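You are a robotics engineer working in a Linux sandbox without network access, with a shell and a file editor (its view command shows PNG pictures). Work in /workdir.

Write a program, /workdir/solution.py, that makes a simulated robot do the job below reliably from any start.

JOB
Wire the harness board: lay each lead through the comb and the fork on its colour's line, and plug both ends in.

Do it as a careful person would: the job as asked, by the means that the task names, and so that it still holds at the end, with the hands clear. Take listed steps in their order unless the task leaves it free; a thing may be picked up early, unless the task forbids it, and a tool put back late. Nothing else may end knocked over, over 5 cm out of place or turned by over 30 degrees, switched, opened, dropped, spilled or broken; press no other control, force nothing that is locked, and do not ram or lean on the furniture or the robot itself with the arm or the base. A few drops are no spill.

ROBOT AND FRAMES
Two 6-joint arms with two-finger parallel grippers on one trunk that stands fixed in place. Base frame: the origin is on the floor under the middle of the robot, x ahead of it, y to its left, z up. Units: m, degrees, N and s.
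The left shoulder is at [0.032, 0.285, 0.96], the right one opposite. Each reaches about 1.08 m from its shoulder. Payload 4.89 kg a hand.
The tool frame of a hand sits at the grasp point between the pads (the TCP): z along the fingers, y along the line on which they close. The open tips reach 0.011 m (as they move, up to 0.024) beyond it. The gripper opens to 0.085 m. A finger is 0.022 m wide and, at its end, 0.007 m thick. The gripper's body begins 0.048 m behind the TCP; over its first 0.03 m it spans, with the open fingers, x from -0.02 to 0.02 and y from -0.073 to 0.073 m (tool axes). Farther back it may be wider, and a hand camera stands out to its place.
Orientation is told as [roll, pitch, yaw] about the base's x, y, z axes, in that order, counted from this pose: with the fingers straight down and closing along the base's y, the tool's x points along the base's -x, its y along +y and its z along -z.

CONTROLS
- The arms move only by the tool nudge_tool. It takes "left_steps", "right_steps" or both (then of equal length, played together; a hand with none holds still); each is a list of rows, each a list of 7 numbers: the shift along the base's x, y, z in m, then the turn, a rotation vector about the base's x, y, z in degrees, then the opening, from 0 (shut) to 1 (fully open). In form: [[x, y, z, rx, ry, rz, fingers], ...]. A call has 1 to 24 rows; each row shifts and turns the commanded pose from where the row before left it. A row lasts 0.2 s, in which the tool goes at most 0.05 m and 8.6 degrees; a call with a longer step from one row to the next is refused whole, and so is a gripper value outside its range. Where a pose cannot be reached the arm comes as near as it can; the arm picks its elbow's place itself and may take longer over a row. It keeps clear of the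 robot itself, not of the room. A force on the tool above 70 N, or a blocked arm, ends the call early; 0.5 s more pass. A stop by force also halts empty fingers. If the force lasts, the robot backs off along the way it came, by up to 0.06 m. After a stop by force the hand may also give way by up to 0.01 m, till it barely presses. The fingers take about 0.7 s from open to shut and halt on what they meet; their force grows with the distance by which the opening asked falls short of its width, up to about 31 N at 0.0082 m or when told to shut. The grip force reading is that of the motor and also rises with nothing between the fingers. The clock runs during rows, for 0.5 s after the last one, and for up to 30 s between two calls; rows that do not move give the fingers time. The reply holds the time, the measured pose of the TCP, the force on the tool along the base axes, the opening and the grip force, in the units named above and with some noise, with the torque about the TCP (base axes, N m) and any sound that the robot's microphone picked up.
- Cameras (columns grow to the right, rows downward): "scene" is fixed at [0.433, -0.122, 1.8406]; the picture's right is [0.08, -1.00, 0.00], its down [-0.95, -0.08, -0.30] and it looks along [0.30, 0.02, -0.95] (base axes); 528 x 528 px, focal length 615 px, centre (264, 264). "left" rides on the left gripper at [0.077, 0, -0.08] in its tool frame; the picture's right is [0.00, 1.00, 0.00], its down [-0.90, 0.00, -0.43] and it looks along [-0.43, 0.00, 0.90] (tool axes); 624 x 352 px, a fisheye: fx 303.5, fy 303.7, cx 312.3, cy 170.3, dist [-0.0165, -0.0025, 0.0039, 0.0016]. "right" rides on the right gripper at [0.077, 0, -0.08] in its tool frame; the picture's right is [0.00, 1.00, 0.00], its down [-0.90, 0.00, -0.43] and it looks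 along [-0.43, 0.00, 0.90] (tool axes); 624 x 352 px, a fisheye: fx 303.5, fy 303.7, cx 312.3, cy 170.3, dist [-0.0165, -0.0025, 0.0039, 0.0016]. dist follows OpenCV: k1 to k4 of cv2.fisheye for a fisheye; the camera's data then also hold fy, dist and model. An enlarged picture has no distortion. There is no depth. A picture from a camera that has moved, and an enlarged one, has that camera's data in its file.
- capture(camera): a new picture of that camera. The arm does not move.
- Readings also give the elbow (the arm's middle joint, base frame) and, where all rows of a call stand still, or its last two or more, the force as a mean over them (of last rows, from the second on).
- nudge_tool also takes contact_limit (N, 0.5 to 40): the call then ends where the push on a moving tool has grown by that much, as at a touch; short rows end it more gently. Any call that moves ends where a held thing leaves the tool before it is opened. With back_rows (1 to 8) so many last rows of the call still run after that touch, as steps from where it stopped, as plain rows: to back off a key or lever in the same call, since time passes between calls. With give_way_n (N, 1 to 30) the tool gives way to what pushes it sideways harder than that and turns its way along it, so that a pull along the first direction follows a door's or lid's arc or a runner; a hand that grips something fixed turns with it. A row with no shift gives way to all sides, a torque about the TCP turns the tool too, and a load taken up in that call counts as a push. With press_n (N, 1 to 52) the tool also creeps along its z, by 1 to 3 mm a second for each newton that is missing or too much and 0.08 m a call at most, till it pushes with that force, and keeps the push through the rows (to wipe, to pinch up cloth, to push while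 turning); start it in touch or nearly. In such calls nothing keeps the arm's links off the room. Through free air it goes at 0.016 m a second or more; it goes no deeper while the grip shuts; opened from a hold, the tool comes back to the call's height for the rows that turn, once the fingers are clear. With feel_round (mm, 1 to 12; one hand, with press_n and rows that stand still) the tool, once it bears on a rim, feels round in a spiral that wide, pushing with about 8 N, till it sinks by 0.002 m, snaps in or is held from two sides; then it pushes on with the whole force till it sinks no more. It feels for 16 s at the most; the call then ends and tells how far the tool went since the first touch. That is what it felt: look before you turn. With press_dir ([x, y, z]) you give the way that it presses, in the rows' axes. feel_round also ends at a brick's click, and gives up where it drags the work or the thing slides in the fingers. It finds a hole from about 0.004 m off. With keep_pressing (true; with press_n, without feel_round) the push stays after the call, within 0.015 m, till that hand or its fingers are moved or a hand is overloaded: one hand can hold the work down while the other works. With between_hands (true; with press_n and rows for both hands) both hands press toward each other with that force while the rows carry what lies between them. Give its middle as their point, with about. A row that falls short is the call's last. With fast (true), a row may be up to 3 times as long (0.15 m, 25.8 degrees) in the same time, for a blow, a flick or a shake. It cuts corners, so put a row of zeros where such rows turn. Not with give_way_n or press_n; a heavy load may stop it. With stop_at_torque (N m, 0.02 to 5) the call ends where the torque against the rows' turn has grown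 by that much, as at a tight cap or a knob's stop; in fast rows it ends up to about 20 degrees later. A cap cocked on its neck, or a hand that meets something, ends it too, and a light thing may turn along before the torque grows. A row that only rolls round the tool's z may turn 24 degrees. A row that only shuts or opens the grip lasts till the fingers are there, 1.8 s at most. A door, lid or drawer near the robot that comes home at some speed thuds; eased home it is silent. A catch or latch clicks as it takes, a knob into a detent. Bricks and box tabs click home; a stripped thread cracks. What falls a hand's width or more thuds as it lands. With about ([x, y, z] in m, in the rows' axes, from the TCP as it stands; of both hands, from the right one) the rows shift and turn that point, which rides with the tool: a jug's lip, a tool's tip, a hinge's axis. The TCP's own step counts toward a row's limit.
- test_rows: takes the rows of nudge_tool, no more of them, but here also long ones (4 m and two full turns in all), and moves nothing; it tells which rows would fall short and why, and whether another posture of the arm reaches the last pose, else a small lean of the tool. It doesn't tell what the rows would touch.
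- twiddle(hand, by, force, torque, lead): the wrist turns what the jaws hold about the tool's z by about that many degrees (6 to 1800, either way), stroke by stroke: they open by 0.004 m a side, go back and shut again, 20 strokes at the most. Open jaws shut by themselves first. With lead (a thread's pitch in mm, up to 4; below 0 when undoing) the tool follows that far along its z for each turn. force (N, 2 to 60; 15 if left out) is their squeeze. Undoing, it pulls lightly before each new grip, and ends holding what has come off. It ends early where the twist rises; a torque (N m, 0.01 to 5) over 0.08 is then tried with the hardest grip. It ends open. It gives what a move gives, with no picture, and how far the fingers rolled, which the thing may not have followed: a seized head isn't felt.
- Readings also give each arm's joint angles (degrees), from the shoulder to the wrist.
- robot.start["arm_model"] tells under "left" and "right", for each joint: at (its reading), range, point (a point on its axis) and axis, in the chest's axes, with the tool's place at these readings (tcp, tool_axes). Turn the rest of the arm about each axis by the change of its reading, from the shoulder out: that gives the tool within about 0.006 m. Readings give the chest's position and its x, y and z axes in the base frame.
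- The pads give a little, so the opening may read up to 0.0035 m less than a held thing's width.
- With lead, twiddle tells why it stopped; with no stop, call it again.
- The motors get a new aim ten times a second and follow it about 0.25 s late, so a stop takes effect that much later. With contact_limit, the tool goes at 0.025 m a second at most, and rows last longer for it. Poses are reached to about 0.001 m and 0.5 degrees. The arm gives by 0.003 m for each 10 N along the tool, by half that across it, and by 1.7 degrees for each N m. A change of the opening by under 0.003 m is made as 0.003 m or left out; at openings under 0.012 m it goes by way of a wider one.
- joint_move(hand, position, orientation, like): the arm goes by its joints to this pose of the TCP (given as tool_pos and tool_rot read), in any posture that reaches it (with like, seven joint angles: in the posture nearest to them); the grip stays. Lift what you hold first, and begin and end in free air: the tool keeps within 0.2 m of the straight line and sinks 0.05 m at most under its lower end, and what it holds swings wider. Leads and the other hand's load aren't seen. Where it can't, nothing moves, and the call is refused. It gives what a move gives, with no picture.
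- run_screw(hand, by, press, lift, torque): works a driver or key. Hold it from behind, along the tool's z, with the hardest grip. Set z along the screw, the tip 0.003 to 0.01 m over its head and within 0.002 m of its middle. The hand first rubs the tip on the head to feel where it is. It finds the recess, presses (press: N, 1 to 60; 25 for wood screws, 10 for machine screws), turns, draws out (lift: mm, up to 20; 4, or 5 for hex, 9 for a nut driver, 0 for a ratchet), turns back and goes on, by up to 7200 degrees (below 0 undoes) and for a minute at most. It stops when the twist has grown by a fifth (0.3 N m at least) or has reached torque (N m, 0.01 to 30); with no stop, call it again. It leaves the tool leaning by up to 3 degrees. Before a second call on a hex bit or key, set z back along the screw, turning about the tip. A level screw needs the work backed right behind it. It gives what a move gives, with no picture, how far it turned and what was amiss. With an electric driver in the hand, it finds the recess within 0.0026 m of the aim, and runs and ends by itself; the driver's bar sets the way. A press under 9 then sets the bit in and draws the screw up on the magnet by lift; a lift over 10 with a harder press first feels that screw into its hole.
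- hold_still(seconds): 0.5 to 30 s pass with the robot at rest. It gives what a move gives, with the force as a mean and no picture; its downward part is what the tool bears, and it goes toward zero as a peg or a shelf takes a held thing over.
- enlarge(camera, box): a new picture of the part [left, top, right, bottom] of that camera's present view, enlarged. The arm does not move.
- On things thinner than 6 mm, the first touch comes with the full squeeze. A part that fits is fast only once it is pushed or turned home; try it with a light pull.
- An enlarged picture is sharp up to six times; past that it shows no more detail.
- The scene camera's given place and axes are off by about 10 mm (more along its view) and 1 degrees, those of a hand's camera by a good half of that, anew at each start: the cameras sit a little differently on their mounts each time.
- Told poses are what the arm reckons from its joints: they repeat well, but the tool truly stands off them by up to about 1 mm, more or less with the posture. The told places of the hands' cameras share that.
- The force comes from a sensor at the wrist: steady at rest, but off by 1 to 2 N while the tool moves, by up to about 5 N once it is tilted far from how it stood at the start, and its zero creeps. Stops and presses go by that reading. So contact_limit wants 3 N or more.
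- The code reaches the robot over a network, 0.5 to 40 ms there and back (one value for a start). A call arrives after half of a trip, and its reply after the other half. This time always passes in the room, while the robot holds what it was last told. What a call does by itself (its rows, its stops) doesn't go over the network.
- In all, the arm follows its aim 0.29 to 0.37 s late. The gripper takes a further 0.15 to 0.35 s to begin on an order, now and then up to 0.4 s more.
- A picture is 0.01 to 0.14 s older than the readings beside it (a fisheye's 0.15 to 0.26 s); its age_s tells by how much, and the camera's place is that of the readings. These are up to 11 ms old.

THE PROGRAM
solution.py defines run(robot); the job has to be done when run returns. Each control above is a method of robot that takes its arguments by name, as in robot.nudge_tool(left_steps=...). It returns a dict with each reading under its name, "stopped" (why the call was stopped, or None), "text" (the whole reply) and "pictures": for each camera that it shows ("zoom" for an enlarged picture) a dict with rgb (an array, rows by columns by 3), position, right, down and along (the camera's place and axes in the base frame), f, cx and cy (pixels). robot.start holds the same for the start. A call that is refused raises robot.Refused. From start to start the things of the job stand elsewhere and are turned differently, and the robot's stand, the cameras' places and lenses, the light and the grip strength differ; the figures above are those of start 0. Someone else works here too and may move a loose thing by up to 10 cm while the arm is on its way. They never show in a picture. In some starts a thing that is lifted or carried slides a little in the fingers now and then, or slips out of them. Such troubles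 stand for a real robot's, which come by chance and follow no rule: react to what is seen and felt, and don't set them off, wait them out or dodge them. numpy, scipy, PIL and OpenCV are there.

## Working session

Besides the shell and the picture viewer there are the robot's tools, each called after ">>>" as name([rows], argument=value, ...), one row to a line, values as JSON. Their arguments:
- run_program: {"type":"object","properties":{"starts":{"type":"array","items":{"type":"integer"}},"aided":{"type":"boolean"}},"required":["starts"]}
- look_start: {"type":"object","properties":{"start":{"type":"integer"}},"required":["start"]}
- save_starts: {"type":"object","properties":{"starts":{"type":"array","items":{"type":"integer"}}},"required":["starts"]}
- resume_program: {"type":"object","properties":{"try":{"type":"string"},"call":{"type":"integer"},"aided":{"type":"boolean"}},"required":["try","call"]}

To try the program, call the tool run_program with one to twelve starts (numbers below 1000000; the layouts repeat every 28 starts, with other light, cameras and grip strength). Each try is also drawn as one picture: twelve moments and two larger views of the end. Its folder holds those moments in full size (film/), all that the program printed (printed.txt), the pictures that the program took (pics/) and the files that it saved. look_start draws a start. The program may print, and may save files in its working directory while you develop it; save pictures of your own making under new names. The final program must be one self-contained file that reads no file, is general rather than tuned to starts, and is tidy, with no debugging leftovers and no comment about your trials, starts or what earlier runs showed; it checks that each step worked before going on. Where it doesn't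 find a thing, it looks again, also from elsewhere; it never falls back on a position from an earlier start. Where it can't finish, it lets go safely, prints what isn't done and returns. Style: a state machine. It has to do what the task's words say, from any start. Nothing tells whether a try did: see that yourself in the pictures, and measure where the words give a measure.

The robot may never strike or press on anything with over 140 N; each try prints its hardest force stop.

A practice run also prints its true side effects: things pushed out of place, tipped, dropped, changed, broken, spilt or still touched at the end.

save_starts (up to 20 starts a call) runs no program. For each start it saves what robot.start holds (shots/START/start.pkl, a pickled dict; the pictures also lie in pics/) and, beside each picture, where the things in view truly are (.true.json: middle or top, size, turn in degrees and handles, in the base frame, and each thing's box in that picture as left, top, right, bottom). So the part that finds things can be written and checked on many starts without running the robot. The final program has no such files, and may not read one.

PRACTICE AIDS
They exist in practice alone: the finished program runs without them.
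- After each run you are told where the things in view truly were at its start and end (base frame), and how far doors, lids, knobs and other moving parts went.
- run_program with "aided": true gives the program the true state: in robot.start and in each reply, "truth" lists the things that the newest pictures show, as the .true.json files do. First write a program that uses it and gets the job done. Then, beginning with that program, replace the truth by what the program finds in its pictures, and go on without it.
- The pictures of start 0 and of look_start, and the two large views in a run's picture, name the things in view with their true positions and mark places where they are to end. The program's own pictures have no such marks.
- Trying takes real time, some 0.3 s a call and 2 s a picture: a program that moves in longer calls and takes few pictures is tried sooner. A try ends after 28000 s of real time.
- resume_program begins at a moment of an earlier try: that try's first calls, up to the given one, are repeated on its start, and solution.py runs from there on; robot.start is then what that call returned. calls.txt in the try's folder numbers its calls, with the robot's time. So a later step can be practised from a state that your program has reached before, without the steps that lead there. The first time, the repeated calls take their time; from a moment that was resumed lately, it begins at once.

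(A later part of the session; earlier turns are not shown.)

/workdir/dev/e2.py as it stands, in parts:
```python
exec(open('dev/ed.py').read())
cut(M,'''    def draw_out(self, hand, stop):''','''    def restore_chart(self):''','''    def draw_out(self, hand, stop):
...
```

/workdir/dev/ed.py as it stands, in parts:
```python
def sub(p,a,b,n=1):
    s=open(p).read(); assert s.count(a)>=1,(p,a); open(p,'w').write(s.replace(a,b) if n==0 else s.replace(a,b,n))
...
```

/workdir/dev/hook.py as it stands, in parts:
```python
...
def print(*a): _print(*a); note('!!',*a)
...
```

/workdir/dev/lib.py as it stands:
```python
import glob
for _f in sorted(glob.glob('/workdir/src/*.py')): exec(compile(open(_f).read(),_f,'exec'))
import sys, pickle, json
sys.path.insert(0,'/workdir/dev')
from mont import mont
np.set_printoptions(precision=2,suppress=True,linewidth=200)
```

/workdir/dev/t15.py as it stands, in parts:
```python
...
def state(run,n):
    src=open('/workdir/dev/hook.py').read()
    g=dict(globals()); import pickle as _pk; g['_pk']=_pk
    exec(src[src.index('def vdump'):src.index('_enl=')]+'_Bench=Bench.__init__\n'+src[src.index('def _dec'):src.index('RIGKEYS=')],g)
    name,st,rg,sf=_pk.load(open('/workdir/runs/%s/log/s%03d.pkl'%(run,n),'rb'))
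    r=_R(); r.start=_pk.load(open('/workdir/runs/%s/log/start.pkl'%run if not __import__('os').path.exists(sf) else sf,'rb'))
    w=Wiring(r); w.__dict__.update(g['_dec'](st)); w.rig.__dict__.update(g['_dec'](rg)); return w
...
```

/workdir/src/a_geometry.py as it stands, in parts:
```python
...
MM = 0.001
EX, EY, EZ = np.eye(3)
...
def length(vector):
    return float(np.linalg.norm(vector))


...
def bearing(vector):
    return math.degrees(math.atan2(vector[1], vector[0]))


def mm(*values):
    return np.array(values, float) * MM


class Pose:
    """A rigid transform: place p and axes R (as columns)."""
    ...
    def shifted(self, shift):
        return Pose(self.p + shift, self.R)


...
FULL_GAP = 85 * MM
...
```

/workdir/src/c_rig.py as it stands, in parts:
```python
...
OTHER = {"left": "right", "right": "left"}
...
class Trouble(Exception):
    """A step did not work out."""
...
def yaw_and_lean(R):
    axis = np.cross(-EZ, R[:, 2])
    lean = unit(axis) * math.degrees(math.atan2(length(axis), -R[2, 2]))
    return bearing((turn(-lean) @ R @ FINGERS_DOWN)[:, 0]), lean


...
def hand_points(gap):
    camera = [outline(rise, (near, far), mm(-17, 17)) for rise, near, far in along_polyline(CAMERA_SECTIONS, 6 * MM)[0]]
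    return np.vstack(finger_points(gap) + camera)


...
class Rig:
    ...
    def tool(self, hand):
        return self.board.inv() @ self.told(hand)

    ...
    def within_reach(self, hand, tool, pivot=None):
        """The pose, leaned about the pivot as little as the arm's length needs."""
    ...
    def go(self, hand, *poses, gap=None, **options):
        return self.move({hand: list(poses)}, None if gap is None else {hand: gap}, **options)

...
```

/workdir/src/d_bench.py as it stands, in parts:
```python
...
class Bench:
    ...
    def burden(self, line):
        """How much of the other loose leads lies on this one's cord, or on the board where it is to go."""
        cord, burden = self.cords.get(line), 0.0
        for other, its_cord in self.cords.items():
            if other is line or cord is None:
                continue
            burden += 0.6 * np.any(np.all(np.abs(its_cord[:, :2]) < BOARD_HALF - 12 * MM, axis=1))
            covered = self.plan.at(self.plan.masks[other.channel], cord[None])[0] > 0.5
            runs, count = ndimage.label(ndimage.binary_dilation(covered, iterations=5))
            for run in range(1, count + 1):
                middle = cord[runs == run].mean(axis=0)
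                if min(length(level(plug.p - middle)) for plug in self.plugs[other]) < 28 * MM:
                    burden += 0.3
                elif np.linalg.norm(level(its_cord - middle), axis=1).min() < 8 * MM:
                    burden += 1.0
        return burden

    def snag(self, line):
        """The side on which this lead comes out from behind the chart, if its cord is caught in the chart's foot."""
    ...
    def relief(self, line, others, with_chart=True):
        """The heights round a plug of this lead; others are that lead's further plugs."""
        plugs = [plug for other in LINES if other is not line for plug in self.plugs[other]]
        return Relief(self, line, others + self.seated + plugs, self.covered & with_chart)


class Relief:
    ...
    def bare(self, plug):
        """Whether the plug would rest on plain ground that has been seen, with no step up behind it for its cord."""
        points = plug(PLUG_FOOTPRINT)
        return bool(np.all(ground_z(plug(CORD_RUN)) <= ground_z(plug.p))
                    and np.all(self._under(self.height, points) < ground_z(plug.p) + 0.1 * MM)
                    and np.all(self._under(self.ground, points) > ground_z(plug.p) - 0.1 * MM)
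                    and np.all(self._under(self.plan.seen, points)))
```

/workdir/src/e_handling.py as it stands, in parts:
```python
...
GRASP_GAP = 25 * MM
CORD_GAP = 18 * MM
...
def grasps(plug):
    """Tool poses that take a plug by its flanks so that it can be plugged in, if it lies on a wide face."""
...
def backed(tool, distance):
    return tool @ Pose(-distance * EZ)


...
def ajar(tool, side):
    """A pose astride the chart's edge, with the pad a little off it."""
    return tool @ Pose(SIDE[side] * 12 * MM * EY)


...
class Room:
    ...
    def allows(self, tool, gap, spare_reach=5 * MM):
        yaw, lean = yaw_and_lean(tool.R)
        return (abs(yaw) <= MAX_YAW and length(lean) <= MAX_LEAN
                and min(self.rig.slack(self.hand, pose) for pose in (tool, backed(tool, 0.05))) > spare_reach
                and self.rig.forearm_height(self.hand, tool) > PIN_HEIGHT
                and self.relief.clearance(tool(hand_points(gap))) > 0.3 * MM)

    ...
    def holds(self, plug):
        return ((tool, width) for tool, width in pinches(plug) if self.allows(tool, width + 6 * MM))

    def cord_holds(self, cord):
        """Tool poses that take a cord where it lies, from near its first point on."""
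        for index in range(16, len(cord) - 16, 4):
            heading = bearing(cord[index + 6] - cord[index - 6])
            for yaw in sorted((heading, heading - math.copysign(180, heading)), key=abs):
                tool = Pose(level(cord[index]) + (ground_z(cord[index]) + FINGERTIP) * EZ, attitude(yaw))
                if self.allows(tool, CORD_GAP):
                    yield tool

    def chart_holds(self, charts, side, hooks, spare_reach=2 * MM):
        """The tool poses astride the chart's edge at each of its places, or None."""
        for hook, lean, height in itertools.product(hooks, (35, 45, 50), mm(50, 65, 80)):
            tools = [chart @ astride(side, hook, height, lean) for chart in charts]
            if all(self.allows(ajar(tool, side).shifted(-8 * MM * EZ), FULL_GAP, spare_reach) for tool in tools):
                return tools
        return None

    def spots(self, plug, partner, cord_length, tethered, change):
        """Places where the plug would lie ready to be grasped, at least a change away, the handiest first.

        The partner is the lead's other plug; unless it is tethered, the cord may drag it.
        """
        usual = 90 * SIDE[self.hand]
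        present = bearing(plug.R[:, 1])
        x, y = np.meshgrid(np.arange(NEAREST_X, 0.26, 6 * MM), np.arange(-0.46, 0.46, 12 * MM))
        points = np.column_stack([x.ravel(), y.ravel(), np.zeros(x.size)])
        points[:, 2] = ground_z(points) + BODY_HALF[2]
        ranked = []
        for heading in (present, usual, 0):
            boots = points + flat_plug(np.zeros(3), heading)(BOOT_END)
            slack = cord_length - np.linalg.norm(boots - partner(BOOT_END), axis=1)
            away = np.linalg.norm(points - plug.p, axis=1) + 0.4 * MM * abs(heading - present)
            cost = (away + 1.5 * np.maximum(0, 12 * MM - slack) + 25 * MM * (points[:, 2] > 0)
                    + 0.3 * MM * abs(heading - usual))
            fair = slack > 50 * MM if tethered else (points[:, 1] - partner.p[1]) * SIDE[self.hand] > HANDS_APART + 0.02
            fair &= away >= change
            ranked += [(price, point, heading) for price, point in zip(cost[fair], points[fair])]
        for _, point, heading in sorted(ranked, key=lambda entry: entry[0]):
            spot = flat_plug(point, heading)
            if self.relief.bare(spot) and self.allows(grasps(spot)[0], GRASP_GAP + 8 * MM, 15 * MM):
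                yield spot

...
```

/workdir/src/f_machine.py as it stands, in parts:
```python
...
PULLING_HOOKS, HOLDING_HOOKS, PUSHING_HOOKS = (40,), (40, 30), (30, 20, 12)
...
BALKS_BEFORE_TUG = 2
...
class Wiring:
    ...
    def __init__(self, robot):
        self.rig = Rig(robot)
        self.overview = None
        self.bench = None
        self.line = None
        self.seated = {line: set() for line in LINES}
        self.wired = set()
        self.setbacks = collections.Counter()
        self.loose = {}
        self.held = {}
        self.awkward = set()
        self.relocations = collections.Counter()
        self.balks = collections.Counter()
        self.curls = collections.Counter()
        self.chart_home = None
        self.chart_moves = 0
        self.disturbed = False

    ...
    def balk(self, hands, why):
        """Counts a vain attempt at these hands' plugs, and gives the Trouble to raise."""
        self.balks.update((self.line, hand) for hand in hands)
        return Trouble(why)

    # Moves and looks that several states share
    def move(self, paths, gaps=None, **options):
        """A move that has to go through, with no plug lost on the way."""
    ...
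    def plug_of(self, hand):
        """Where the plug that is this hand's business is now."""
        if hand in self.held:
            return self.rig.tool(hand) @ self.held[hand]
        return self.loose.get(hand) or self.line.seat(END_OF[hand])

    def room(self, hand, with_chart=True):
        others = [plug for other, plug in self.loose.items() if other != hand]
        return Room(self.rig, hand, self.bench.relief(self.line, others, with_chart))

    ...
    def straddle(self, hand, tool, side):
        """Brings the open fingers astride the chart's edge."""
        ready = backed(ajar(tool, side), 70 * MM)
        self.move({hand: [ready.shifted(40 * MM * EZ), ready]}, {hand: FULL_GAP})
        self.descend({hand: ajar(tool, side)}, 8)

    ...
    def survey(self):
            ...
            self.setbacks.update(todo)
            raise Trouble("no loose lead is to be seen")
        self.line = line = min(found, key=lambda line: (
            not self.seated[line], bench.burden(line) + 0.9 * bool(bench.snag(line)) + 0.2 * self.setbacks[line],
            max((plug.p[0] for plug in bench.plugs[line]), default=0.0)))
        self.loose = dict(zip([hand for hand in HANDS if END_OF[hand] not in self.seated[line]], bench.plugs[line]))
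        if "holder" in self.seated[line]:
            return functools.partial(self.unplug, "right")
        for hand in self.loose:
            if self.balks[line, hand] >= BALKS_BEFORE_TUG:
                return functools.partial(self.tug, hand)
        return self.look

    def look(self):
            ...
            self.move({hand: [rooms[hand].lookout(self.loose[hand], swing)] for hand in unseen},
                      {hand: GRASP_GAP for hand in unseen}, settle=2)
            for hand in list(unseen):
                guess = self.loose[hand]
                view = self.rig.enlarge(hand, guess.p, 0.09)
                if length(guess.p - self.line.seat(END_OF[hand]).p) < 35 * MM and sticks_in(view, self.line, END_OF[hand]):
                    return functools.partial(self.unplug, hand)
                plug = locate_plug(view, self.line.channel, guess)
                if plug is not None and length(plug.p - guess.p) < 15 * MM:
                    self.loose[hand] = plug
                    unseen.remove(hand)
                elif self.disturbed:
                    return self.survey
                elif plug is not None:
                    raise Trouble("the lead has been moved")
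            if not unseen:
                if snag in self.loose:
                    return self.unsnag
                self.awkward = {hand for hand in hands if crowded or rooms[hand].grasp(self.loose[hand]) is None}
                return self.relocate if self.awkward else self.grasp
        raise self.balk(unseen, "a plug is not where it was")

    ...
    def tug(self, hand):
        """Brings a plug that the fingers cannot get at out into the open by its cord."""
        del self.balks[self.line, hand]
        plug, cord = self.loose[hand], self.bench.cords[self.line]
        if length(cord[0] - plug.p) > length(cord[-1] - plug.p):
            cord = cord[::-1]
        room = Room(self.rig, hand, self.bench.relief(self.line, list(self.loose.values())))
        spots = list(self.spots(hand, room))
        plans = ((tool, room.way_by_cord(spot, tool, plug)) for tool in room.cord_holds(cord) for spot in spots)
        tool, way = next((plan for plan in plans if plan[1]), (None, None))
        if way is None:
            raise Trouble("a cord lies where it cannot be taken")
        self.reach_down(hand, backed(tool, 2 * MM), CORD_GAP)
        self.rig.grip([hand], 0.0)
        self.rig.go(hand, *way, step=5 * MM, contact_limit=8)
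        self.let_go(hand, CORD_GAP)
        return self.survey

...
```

View /workdir/view/b.png

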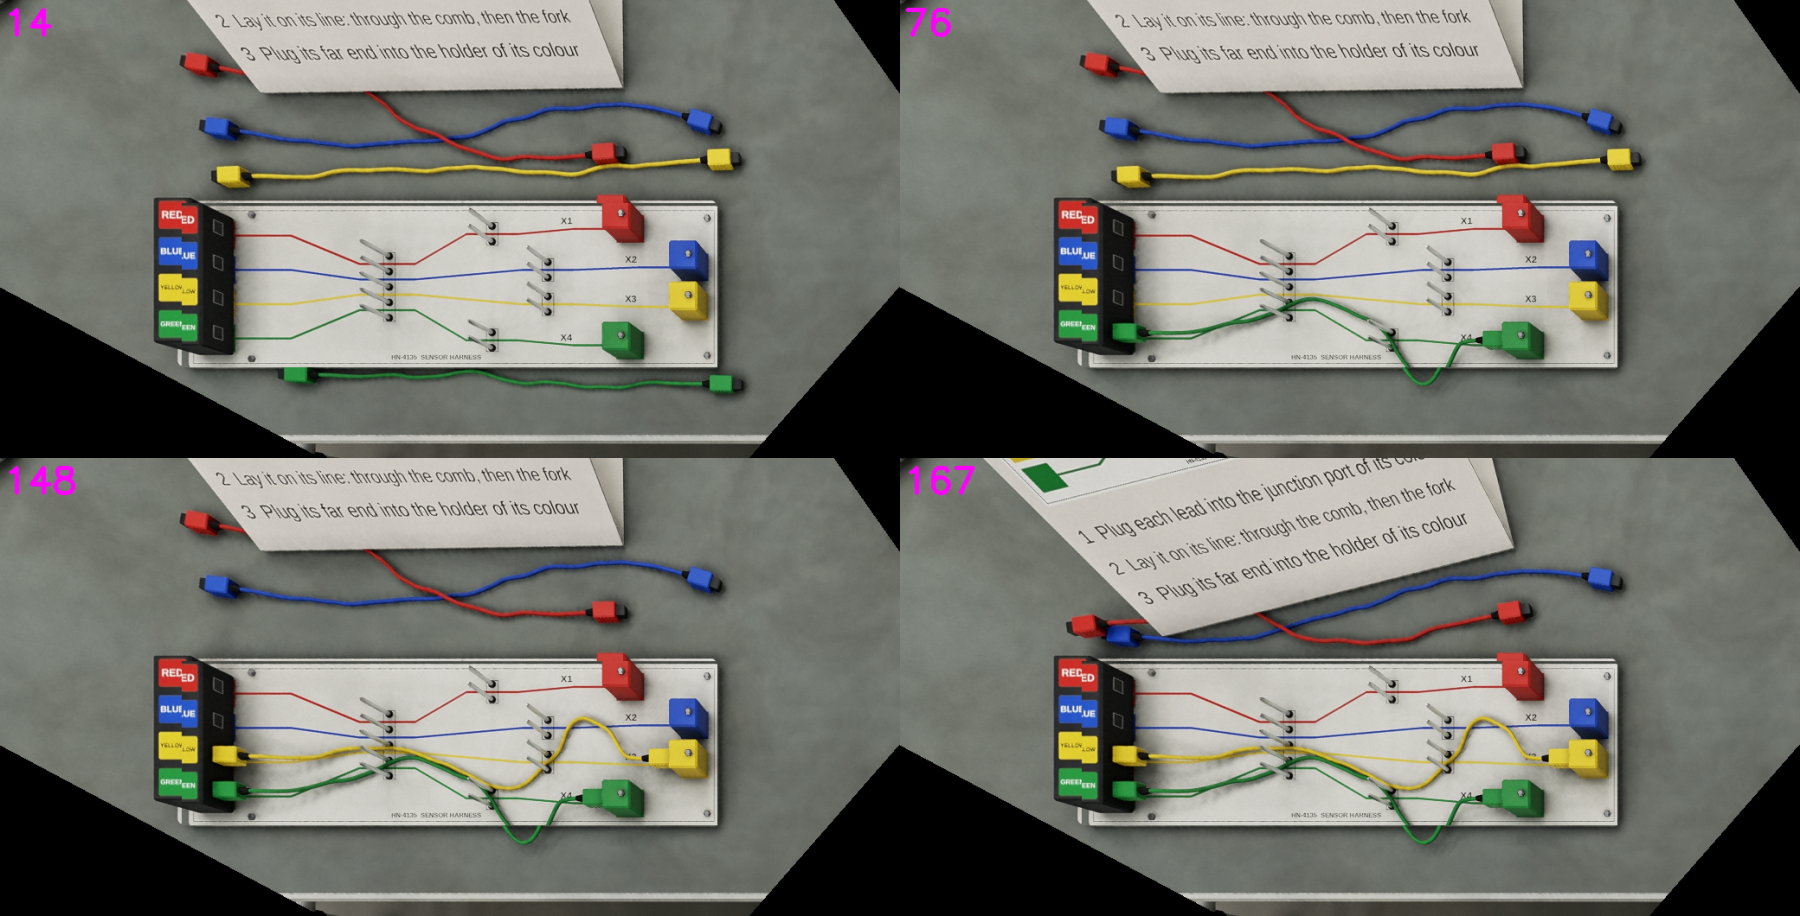

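View /workdir/view/a.png

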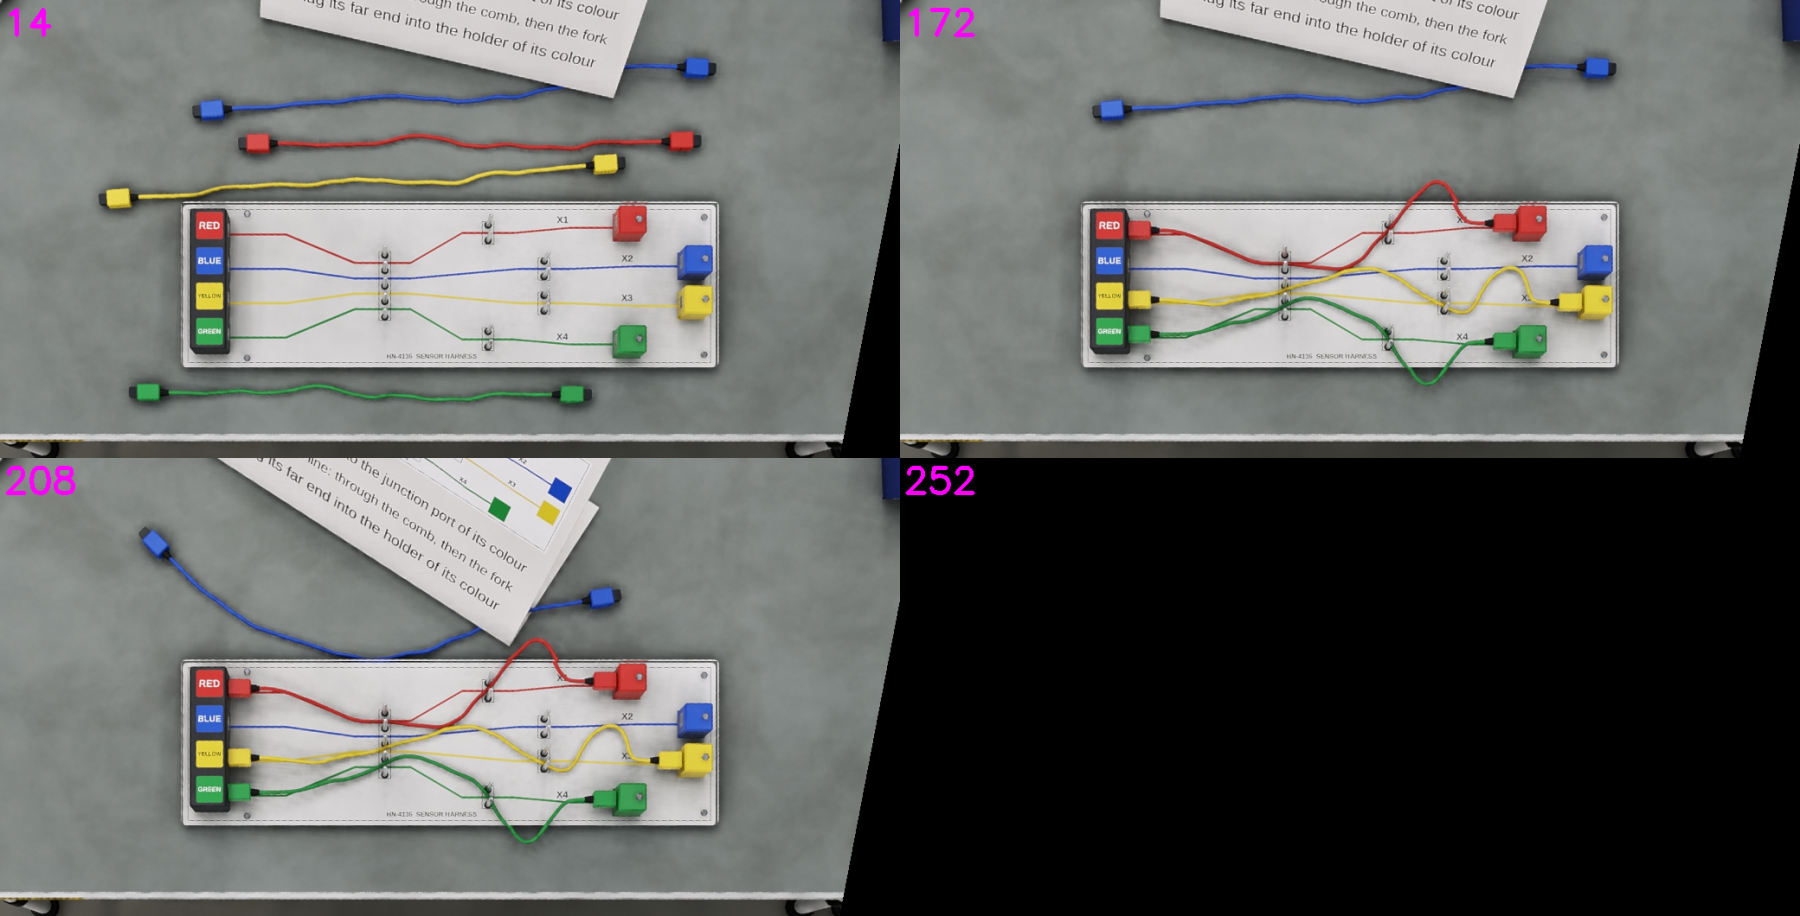

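```bash
cd /workdir && cat dev/ed.py && cp -r src dev/src_033 && python3 - <<'EOF'
exec(open('dev/ed.py').read())
sub(H,'''            if self.relief.bare(spot) and self.allows(grasps(spot)[0], GRASP_GAP + 8 * MM, 15 * MM):
                yield spot''','''            gaps = GRASP_GAP + (mm(8, 24) if point[2] > 0 else mm(8))
            if self.relief.bare(spot) and all(self.allows(grasps(spot)[0], gap, 15 * MM) for gap in gaps):
                yield spot''')
sub(H,'''                if self.allows(tool, CORD_GAP):
                    yield tool''','''                if all(self.allows(tool, gap) for gap in (CORD_GAP, CORD_GAP / 2, 0.0)):
                    yield tool''')
sub(M,'self.rig.go(hand, *way, step=5 * MM, contact_limit=8)','self.rig.go(hand, *way, step=5 * MM, contact_limit=5)')
sub(B,'BOARD_HALF - 12 * MM, axis=1','BOARD_HALF - 6 * MM, axis=1')
sub(M,'''                if plug is not None and length(plug.p - guess.p) < 15 * MM:
                    self.loose[hand] = plug
                    unseen.remove(hand)
                elif self.disturbed:
                    return self.survey
                elif plug is not None:
                    raise Trouble("the lead has been moved")
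''','''                if plug is not None and length(plug.p - guess.p) < 15 * MM:
                    unseen.remove(hand)
                elif self.disturbed:
                    return self.survey
                self.loose[hand] = plug or guess
''')
sub(M,'''        self.balks = collections.Counter()
''','''        self.balks = []
''')
sub(M,'''        """Counts a vain attempt at these hands' plugs, and gives the Trouble to raise."""
        self.balks.update((self.line, hand) for hand in hands)
        return Trouble(why)
''','''        """Notes a vain attempt at these hands' plugs where they lie, and gives the Trouble to raise."""
        self.balks += [(self.line, self.plug_of(hand).p) for hand in hands]
        return Trouble(why)
''')
sub(M,'''        for hand in self.loose:
            if self.balks[line, hand] >= BALKS_BEFORE_TUG:
                return functools.partial(self.tug, hand)
''','''        for hand, plug in self.loose.items():
            if sum(its is line and length(place - plug.p) < 25 * MM for its, place in self.balks) >= BALKS_BEFORE_TUG:
                return functools.partial(self.tug, hand)
''')
sub(M,'''        del self.balks[self.line, hand]
''','''        self.balks.clear()
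''')
sub(M,'''        """Brings the open fingers astride the chart's edge."""
        ready = backed(ajar(tool, side), 70 * MM)
        self.move({hand: [ready.shifted(40 * MM * EZ), ready]}, {hand: FULL_GAP})
''','''        """Brings the open fingers astride the chart's edge, by a way round the front of its overhanging panel."""
        ready, here = backed(ajar(tool, side), 70 * MM), self.rig.tool(hand)
        far = backed(ready, 50 * MM).shifted(40 * MM * EZ)
        clear = Pose((min(here.p[0], far.p[0]), here.p[1], max(here.p[2], far.p[2])), here.R)
        self.move({hand: [self.rig.within_reach(hand, clear), far, ready]}, {hand: FULL_GAP})
''')
EOF
grep -n "def draw_out" -A36 src/f_machine.py | head -5; cat dev/x13.py; ls runs | tail -30 | tr '\n' ' '
```

```text
def sub(p,a,b,n=1):
    s=open(p).read(); assert s.count(a)>=1,(p,a); open(p,'w').write(s.replace(a,b) if n==0 else s.replace(a,b,n))
def cut(p,a,b,new):
    s=open(p).read(); i=s.index(a); j=s.index(b,i); open(p,'w').write(s[:i]+new+s[j:])
G='src/a_geometry.py'; V='src/b_vision.py'; R='src/c_rig.py'; B='src/d_bench.py'; H='src/e_handling.py'; M='src/f_machine.py'; D='dev/hook.py'
465:    def draw_out(self, hand, stop):
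466-        """Pulls the plug away along the chart's foot until its cord has come easily for a good stretch.
467-
468-        A plug held by its flanks is cocked, which keeps it from being drawn out of the fingers.
469-        """
ABORT=100; TMAX=5000
_mv2=Wiring.move
def _m(s,paths,gaps=None,**k):
    try: _mv2(s,paths,gaps,**k)
    finally:
        if k.get('step')==4*MM or (k.get('settle')==2 and s.held):
            snap(s.rig,'d',('right',)); note('      right F',s.rig.force('right'),s.rig.tool('right').p*1e3)
Wiring.move=_m
_cnt=[0]
def STOP(name,w):
    if name=='survey': _cnt[0]+=1
    return name=='look' and _cnt[0]>=2
RESUME=('028_start3',317)
_init=Wiring.__init__
024_start26 024_start27 024_start9 025_start3 025_start5 026_start3 026_start5 027_start5 028_start24 028_start3 028_start32 028_start38 028_start41 028_start49 028_start5 028_start9 029_start41 030_start41 031_start3 032_start24 032_start3 032_start38 032_start41 032_start49 032_start5 032_start56 032_start57 032_start58 032_start60 033_start5 
```

```bash
cd /workdir && python3 - <<'EOF'
exec(open('dev/ed.py').read())
sub(M,'[(self.line, self.plug_of(hand).p) for hand in hands]','[(self.line, self.loose[hand].p) for hand in hands if hand in self.loose]')
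EOF
cat dev/t15.py; grep -n "== n220" -A45 runs/032_start5/out.txt | cut -c1-170; cat > dev/t20.py <<'EOF'
exec(open('/workdir/dev/t15.py').read().split("if __name__")[0])
w=state(sys.argv[1],int(sys.argv[2])); hand=w.bench.snag(w.line)
far=w.room(OTHER[hand],with_chart=False); stop=far.chart_holds([w.bench.chart],hand,HOLDING_HOOKS)[0]
fence=KDTree(stop(hand_points(FULL_GAP))); plug=w.loose[hand]; print(plug.p*1e3,bearing(plug.R[:,1]),stop.p*1e3,yaw_and_lean(stop.R))
for tool,width in list(w.room(hand).holds(plug))[::3]:
    y,l=yaw_and_lean(tool.R); print(round(width*1e3),round(y),l.round(),round(fence.query(tool(hand_points(width)))[0].min()*1e3))
EOF
python3 dev/t20.py 032_start5 220
```

```text
import sys; sys.path.insert(0,'/workdir/dev')
from lib import *
class _R:
    class Refused(Exception): pass
def state(run,n):
    src=open('/workdir/dev/hook.py').read()
    g=dict(globals()); import pickle as _pk; g['_pk']=_pk
    exec(src[src.index('def vdump'):src.index('_enl=')]+'_Bench=Bench.__init__\n'+src[src.index('def _dec'):src.index('RIGKEYS=')],g)
    name,st,rg,sf=_pk.load(open('/workdir/runs/%s/log/s%03d.pkl'%(run,n),'rb'))
    r=_R(); r.start=_pk.load(open('/workdir/runs/%s/log/start.pkl'%run if not __import__('os').path.exists(sf) else sf,'rb'))
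    w=Wiring(r); w.__dict__.update(g['_dec'](st)); w.rig.__dict__.update(g['_dec'](rg)); return w
def show(relief,pts=None,name='/workdir/view/a.png',box=None,scale=1):
    h=np.clip((relief.height+0.012)/0.06,0,1); img=cv2.applyColorMap((h*255).astype(np.uint8),cv2.COLORMAP_VIRIDIS)
    img=(0.6*img+0.4*relief.plan.rgb[...,::-1]).astype(np.uint8)
    img=cv2.resize(img,None,fx=scale,fy=scale,interpolation=cv2.INTER_NEAREST)
    if pts is not None:
        bad=pts[:,2]-relief._under(relief.height,pts)<0.3*MM
        for (u,v),b,z in zip(relief.plan.cells(pts),bad,pts[:,2]):
            if z<0.04: cv2.circle(img,(int((u+.5)*scale),int((v+.5)*scale)),1,(0,0,255) if b else (255,255,255),-1)
    if box is not None:
        c=(relief.plan.cells(np.array([box]))[0]*scale).astype(int); img=img[max(0,c[1]-300):c[1]+300,max(0,c[0]-400):c[0]+400]
    cv2.imwrite(name,img)
227:== n220 t282 unsnag blue
228:== n220 t282 draw_out blue
229-       mv n221 r [ 168.5 -181.2   34.9] err [ 0.5 -0.6  0.3] F [ 0.2 -0.4  0.4] gap 24.8
230-       mv n222 r [ 167.5 -178.9   17. ] err [-0.2 -0.5  0.3] F [ 0.2 -0.   0.3] gap 24.8
231-       mv n223 r [ 167.5 -178.9   17.1] err [-0.  -0.   0.1] F [0.  0.1 0.9] gap 17.9
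232-       mv n224 l [104.  -60.7  98.1] err [-1.1 -0.1 -0.5] F [1.1 1.8 0.6] gap 85.2
233-       mv n225 l [145.2 -55.7  40.2] err [ 0.3 -0.2 -1.1] F [1.  1.2 0.3] gap 85.2
234-       mv n226 r [ 167.5 -178.6   24.1] err [ 0.   0.3 -0.9] F [0.1 0.6 0.1] gap 17.9
235-       mv n227 r [ 167.6 -188.2   25.1] err [0.1 0.7 0.1] F [-0.4  3.2 -0.2] gap 17.9
236-       mv n228 r [ 167.1 -195.7   25. ] err [-0.4  3.2 -0. ] F [-0.3  8.7 -0.9] gap 17.9
237-       mv n229 r [ 167.3 -205.1   25.5] err [-0.2  3.8  0.5] F [ 0.4  9.9 -0.1] gap 17.9
238-       mv n230 r [ 167.7 -214.9   25.4] err [0.3 4.  0.4] F [ 1.2 10.8 -0.6] gap 17.9
239-       mv n231 r [ 167.6 -222.7   25.5] err [0.2 6.2 0.5] F [ 2.4 15.6 -0.5] gap 17.9
240-       mv n232 r [ 167.4 -230.6   26. ] err [-0.1  8.3  1. ] F [ 2.7 20.3 -0.4] gap 17.9
241-       mv n233 r [ 168.  -240.8   26.2] err [0.5 8.1 1.2] F [ 0.7 18.  -0.4] gap 18.5
242-       mv n234 r [ 168.2 -248.4   26.2] err [ 0.7 10.5  1.2] F [ 3.4 25.5  0.1] gap 17.9
243-       mv n235 r [ 167.8 -256.3   26.2] err [ 0.3 12.6  1.2] F [-1.  26.7  0.5] gap 17.9
244-       mv n236 r [ 168.  -264.    26.3] err [ 0.5 14.9  1.3] F [ 4.2 32.4  1.9] gap 18.5
245-       mv n237 r [ 167.8 -277.3   25.9] err [ 0.3 11.6  0.9] F [ 2.3 27.7  1. ] gap 18.9
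246-       mv n238 r [ 167.5 -285.7   26.1] err [-0.  13.2  1.1] F [ 2.7 32.3  1.5] gap 18.5
247-       mv n239 r [ 168.1 -296.    25.9] err [ 0.6 12.9  0.9] F [ 2.9 30.5  1.2] gap 18.9
248-       mv n240 r [ 167.7 -304.5   25.8] err [ 0.2 14.4  0.8] F [ 3.1 32.6  1.2] gap 18.5
249-       mv n241 r [ 167.9 -317.7   26. ] err [ 0.5 11.2  1. ] F [ 2.  27.3  0.6] gap 18.9
250-       mv n242 r [ 168.2 -325.3   25.6] err [ 0.7 13.6  0.6] F [-0.9 30.1  2.1] gap 18.5
251-       mv n243 r [ 168.  -337.    25.9] err [ 0.5 11.9  0.9] F [ 2.2 28.6  0.8] gap 18.5
252-       mv n244 r [ 167.9 -347.6   25.7] err [ 0.4 11.3  0.7] F [ 1.9 26.9  0.8] gap 18.9
253-       mv n245 r [ 168.  -356.9   25.5] err [ 0.5 12.   0.5] F [ 2.  27.9  1. ] gap 18.5
254-       mv n246 r [ 167.3 -372.3   24.9] err [-0.2  6.6 -0.1] F [-1.7 16.7  0.1] gap 17.9
255-     n247 stopped in row 4 (right hand): the held thing left the tool; the commanded pose is now the | None
256-       mv n247 r [ 168.1 -388.4   25.4] err [0.6 0.5 0.4] F [ 0.1  0.2 -0.2] gap 0.0
257-       mv n248 r [ 168.1 -388.4   25.3] err [ 0.  -0.6 -0.1] F [0.3 0.4 0.3] gap 0.0
258-       mv n249 r [ 168.2 -387.4   18.7] err [0.1 1.  0.4] F [0.5 0.3 0.2] gap 0.0
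259-       mv n250 r [ 168.2 -387.4   18.6] err [ 0.   0.  -0.1] F [0.4 0.6 0.2] gap 26.0
260-       mv n251 r [ 168.3 -391.1   84.8] err [-0.4 -0.5 -0.2] F [ 0.4 -0.  -0.5] gap 26.0
261-       mv n252 l [107.6 -72.4 138.2] err [ 0.3 -0.2  0.4] F [1.3 2.1 0.2] gap 85.2
262-!! blue: the cord has not come out of the chart's foot
263-== n252 t348 recover blue
264-== n252 t348 survey blue
265-       mv n254 l [-398.8  549.   299.5] err [-0.2 -1.3 -0. ] F [0.  0.1 0.2] gap 25.2 r [-398.7 -449.7  298.3] err [ 1.  -0.  -1.2] F [ 0.5 -0.1 -0.2] gap 26.0
266-   bench {'blue': ([[205, 220, 93], [138, -316, -69]], 0.0)} chart [278.5  26.  -43.9] ['blue']
267-== n263 t355 look blue
268-       mv n264 r [ 138.3 -316.4   80. ] err [-0.   0.1  0. ] F [-0.  -0.   0.1] gap 26.0
269-     best_plug_fit n265 [ 138.2 -316.1   -5.1   -0.7    1.1 -158.7] share 0.89
270-== n265 t360 unsnag blue
271-       mv n266 r [ 125.7 -115.    98.3] err [-0.2 -0.5 -0.3] F [-1.6  0.  -0.3] gap 85.2
272-       mv n267 r [ 166.4 -118.4   40.8] err [ 0.5 -1.1 -0.5] F [-1.5 -0.1 -0.6] gap 85.2
273-       mv n268 r [147.5 -76.1  41.9] err [0.1 0.3 0.6] F [-1.7 -0.9 -0.7] gap 85.2
[ 167.4  -175.85   -3.95] -80.02277523311061 [143.39 -43.59  41.26] (7.264773727892396, array([  4.43, -34.72,   0.  ]))
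26 10 [ 3.  0. -0.] 3
26 10 [ 3.  0. -0.] 3
18 -80 [ 0. -0.  0.] 2
18 100 [ 0. -0.  0.] 12
18 -80 [ 7.  1. -0.] 3
18 100 [-7. -1.  0.] 8
18 100 [ 7.  1. -0.] 26
18 -80 [ 7.  1. -0.] 3
26 10 [ 4. -6.  0.] 3
18 100 [-7. -1.  0.] 6
18 -80 [14.  2. -0.] 6
18 100 [-14.  -3.   0.] 7
18 100 [ 7.  1. -0.] 33
26 10 [  5. -13.   0.] 2
18 -80 [14.  2. -0.] 7
26 10 [  5. -13.   0.] 3
18 100 [14.  2. -0.] 32
18 -80 [14.  2. -0.] 7
18 100 [14.  2. -0.] 29
26 9 [  6. -20.   0.] 3
26 9 [  7. -27.   0.] 4
18 100 [21.  3. -0.] 48
18 -80 [21.  3. -0.] 14
18 100 [21.  3. -0.] 37
26 9 [  7. -27.   0.] 3
26 9 [  9. -34.   0.] 6
18 100 [28.  5. -0.] 56
18 -80 [28.  5. -0.] 23
26 9 [  9. -34.   0.] 5
26 9 [  9. -34.   0.] 6
18 100 [35.  6. -0.] 53
```

```bash
cd /workdir && grep -n "draw_out" -A32 runs/028_start5/out.txt | cut -c1-150 | head -60; grep -n "draw_out" -A40 runs/031_start3/out.txt | cut -c1-150 | grep -v "right F" | head -50
```

```text
273:== n258 t325 draw_out blue
274-       mv n259 r [ 170.4 -188.9   36.6] err [-1.   0.4  1.7] F [ 0.7 -0.2  0.8] gap 25.2
275-       mv n260 r [ 172.3 -189.7   16.2] err [ 0.8 -0.4 -0.7] F [0.2 0.1 0.9] gap 25.2
276-       mv n261 r [ 172.3 -189.7   16.6] err [-0.  -0.   0.4] F [0.1 0.1 1.4] gap 18.9
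277-       mv n262 l [ 99.  -66.9  84.2] err [ 0.1 -1.2  0.6] F [1.2 1.8 0.5] gap 85.2
278-       mv n263 l [139.8 -59.3  26.8] err [1.1 1.2 0.5] F [1.4 1.8 0.9] gap 85.2
279-       mv n264 r [ 172.  -190.    21.3] err [-0.2 -0.2 -0.3] F [ 0.3  0.7 -0.3] gap 18.9
280-       mv n265 r [ 171.8 -208.4   22. ] err [-0.4  1.4  0.4] F [-1.5  4.8 -0.3] gap 18.5
281-       mv n266 r [ 171.6 -225.5   21.5] err [-0.6  4.3 -0.1] F [-1.4  9.6  0. ] gap 17.9
282-       mv n267 r [ 171.4 -245.8   22.5] err [-0.8  4.   0.9] F [-1.  10.2 -0.1] gap 17.9
283-       mv n268 r [ 171.1 -263.3   22.2] err [-1.1  6.5  0.6] F [-1.7 14.5 -0.1] gap 17.9
284-     n269 stopped in row 4 (right hand): the held thing left the tool; the commanded pose is now the | None
285-       mv n269 r [ 172.3 -281.6   21.7] err [0.1 8.2 0.1] F [0.3 0.3 0.4] gap 0.0
286-!! blue: a plug has slipped out of the fingers
287-== n269 t356 recover blue
288-       mv n270 l [133.5 -59.3  36.5] err [ 0.5  0.2 -0.2] F [1.4 1.9 0. ] gap 85.2
289-       mv n271 l [133.5 -59.3  36.5] err [0. 0. 0.] F [1.4 1.6 0.1] gap 85.2
290-       mv n272 l [118.9 -61.9  85.2] err [-0.3 -0.8  0.2] F [ 1.1  1.5 -0.6] gap 85.2
291-       mv n273 r [ 171.7 -281.5   34.1] err [-0.4  0.   0.6] F [0.5 0.1 0.2] gap 0.0
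292-       mv n274 r [ 171.7 -281.5   34.2] err [-0.  -0.   0.1] F [0.5 0.2 0. ] gap 24.8
293-       mv n275 r [ 171.9 -281.7   84.8] err [ 0.5 -0.1 -0.2] F [ 0.1  0.3 -0.3] gap 24.8
294-== n275 t362 survey blue
295-       mv n276 l [-399.5  550.3  298.8] err [-1.  -0.1 -0.4] F [ 1.2 -0.3  0.2] gap 25.2 r [-399.8 -448.7  298.4] err [-0.2  0.9 -0.8] F [ 0.4 -0.
296-   bench {'blue': ([[216, 330, 87], [152, -215, -81]], 0.0)} chart [227.   95.5 -31.9] ['blue']
297-== n285 t367 look blue
298-       mv n286 r [ 151.7 -215.8   80.4] err [-0.1 -0.6  0.4] F [-0.2  0.2  0.1] gap 24.8
299-     best_plug_fit n287 [ 151.2 -215.4   -3.5  -19.    -0.9 -170. ] share 1.00
300-== n287 t373 unsnag blue
301:== n287 t373 draw_out blue
302-       mv n288 r [ 133.9 -218.5   39.8] err [ 0.4 -0.   1. ] F [-1.1  0.2 -0. ] gap 32.0
303-       mv n289 r [ 141.7 -217.3   23. ] err [-0.2 -0.3  0.1] F [-1.3  0.2  0.1] gap 32.0
304-       mv n290 r [ 141.6 -217.5   23.5] err [-0.1 -0.2  0.5] F [-1.9 -0.8  2.7] gap 26.0
305-       mv n291 l [100.3 -70.1  83.3] err [-0.4 -0.2 -0.3] F [0.7 2.4 0.7] gap 85.2
306-       mv n292 l [141.4 -64.9  25. ] err [ 0.9 -0.6 -1.3] F [1.  1.8 1.2] gap 85.2
307-       mv n293 r [ 141.6 -217.2   27.5] err [ 0.   0.2 -1. ] F [-1.  -0.2 -0.9] gap 26.0
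308-       mv n294 r [ 140.3 -232.8   27.9] err [-1.3  4.6 -0.6] F [-2.2  8.5 -1.3] gap 26.0
309-       mv n295 r [ 141.4 -252.1   27.5] err [-0.1  5.3 -1. ] F [-0.3 13.  -0.8] gap 26.0
310-       mv n296 r [ 141.3 -266.8   27.7] err [-0.3 10.6 -0.8] F [-0.8 23.1 -1.4] gap 26.0
311-       mv n297 r [ 140.6 -281.6   26.7] err [-1.  15.8 -1.8] F [-0.6 35.2 -2.3] gap 26.0
312-     n298 stopped in row 6 (right hand): the force on the tool changed by as much as was asked; the  | None
313-       mv n298 r [ 140.5 -274.3   23.9] err [-0.1  7.3  1.2] F [-0.9  3.5 -0.1] gap 26.0
314-!! blue: something is in the fingers' way
315-== n298 t402 recover blue
316-       mv n299 l [131.4 -75.   36.8] err [-0.3  0.5 -1.4] F [ 1.7 -2.6 -0.5] gap 85.2
317-       mv n300 l [131.4 -75.1  37.1] err [-0.  -0.1  0.3] F [ 1.7 -2.5 -0.8] gap 85.2
318-       mv n301 l [117.5 -76.3  84.7] err [ 0.4  0.3 -0.3] F [ 1.3 -3.1 -1.6] gap 85.2
319-       mv n302 r [ 149.8 -221.7   40.8] err [ 0.2 -1.4  0. ] F [-0.6 -0.5 -0.3] gap 26.0
320-     n303 stopped in row 6 (right hand): the force on the tool changed by as much as was asked; the  | None
321-       mv n303 r [ 154.1 -220.6   26.5] err [-0.6 -0.2  2.4] F [-0.5 -0.3  0.5] gap 26.0
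322-       mv n304 r [ 154.  -220.6   26.5] err [-0.1  0.  -0. ] F [-0.8  0.2 -0.1] gap 50.1
323-       mv n305 r [ 145.6 -221.1   84.3] err [-0.3 -0.8 -0.7] F [-0.5 -0.3 -0.9] gap 50.1
324-== n305 t412 survey blue
325-       mv n306 l [-398.7  550.3  298.2] err [-0.2 -0.1 -1. ] F [ 0.6 -0.   0.1] gap 25.6 r [-399.  -449.9  299.4] err [ 0.6 -0.3  0.2] F [ 0.1 -0.
326-   bench {'blue': ([[214, 295, 69], [168, -229, -60]], 0.0)} chart [231.   95.5 -36.6] []
327-== n315 t417 restore_chart 
328-       mv n316 r [ 94.4 -52.8  87.6] err [-0.8  0.7  1.2] F [-1.8  0.4 -1.1] gap 85.2
329-       mv n317 r [134.7 -57.7  29.7] err [-0.4  0.3  0.7] F [-2.6 -0.2 -0. ] gap 85.2
330-       mv n319 r [ 233.6 -152.    29.2] err [-0.3 -0.5  0.2] F [-2.7  0.   0.8] gap 85.2
331-       mv n320 r [ 236.9 -163.4   28.8] err [-0.1  0.1 -0.3] F [-2.1  1.  -0.1] gap 85.2
332-       mv n321 r [ 198.5 -175.2  126.1] err [0.2 0.2 0.2] F [-1.6 -0.1 -1.3] gap 85.2
5:== n319 t403 draw_out red
6-       mv n321 l [126.7 184.9  34.6] err [1.7 0.5 2.7] F [0.1 0.9 0.6] gap 24.8
7-       mv n322 l [124.7 178.2  14. ] err [-0.8  0.2 -1.1] F [0.3 0.7 1.3] gap 24.8
8-       mv n323 l [124.8 178.2  14.2] err [ 0.1 -0.   0.2] F [0.6 0.7 1.1] gap 17.9
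9-       mv n324 r [106.5  60.1  98.7] err [ 0.5 -0.6  0.1] F [ 0.7 -0.5 -0.4] gap 85.1
10-       mv n325 r [145.6  54.8  41.3] err [-0.2 -0.7  0.1] F [ 0.7  0.3 -0.3] gap 85.1
11-       mv n326 l [124.7 177.9  18.5] err [-0.   0.  -0.7] F [ 0.3  0.9 -0.3] gap 17.9
13-       mv n328 l [124.2 193.9  19.3] err [-0.5 -4.   0.1] F [ 2.1 -8.3 -0.5] gap 17.9
15-       mv n330 l [124.6 210.1  19.4] err [-0.1 -7.8  0.2] F [  3.8 -15.2  -0.9] gap 17.9
17-       mv n332 l [125.2 230.6  20. ] err [ 0.5 -7.3  0.8] F [  3.7 -15.1  -0.1] gap 17.9
19-       mv n334 l [124.9 249.5  19.3] err [ 0.2 -8.4  0.1] F [  3.  -17.1   0.2] gap 17.9
21-       mv n336 l [124.2 265.1  19.7] err [ -0.4 -12.8   0.5] F [  3.5 -25.8   0.7] gap 17.9
23-     n338 stopped in row 7 (left hand): the held thing left the tool; the commanded pose is now the  | None
24-       mv n338 l [125.2 297.4  19.5] err [ 0.6 -0.5  0.3] F [0.1 1.2 0.3] gap 0.0
26-!! red: a plug has slipped out of the fingers
27-== n339 t437 recover red
28-       mv n340 l [124.8 302.   30.4] err [-0.   0.3 -0.3] F [ 0.   0.5 -0.5] gap 0.0
29-       mv n341 l [124.8 302.   30.7] err [-0.   0.   0.3] F [ 0.1  0.5 -0.3] gap 24.8
30-       mv n342 l [124.1 311.   83.8] err [ 0.1  0.1 -1.2] F [-0.5  0.7 -0.4] gap 24.8
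31-       mv n343 r [138.9  56.1  51.1] err [ 0.2  0.2 -0.1] F [ 1.4  0.6 -0.8] gap 85.1
32-       mv n344 r [139.   56.1  51.3] err [ 0.1 -0.   0.2] F [ 1.4  1.2 -0.4] gap 85.1
33-       mv n345 r [124.   58.4  85. ] err [-0.6  0.4  0. ] F [ 0.6  0.7 -1.1] gap 85.1
34-== n345 t443 survey red
35-       mv n346 l [-448.   549.9  297. ] err [-0.8 -0.3 -0.9] F [ 0.1 -0.2 -0.7] gap 24.8 r [-448.8 -450.8  297.2] err [-1.  -1.  -0.7] F [ 0.8  0.3
36-   bench {'red': ([[125, 240, 108], [-31, -47, 180]], 0.0)} chart [278.  293.5 -34. ] ['red']
37-== n355 t447 look red
38-       mv n357 r [-30.6 -46.7  92.5] err [0.2 0.1 0.5] F [ 0.4 -0.  -0.5] gap 25.3
39-     best_plug_fit n358 [-35.2 -50.   12.5  11.2   6.3  98.6] share 1.00
40-== n358 t455 unsnag red
41:== n358 t455 draw_out red
42-!! red: a plug lies where it cannot be taken
43-== n358 t455 recover red
44-== n358 t455 survey red
45-       mv n360 l [-447.6  550.7  298.2] err [-0.4  0.5  0.3] F [-0.3 -0.1 -0.1] gap 24.8 r [-447.9 -448.5  297.5] err [-0.1  1.3 -0.4] F [ 0.6 -0.1
46-   bench {'red': ([[125, 240, 108], [-31, -47, 180]], 0.0)} chart [277.5 293.  -34. ] ['red']
47-== n369 t462 tug red
48-!! red: a cord lies where it cannot be taken
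49-== n369 t462 recover red
50-== n369 t462 survey red
51-       mv n370 l [-447.1  549.6  297.6] err [ 0.1 -0.6 -0.3] F [0.  0.6 0.3] gap 24.8 r [-447.8 -449.7  298.5] err [0.  0.1 0.6] F [-0.2  0.3 -0.6]
52-   bench {'red': ([[125, 240, 108], [-31, -47, 180]], 0.0)} chart [278.  293.5 -34. ] ['red']
53-== n379 t465 look red
54-ABORT
```

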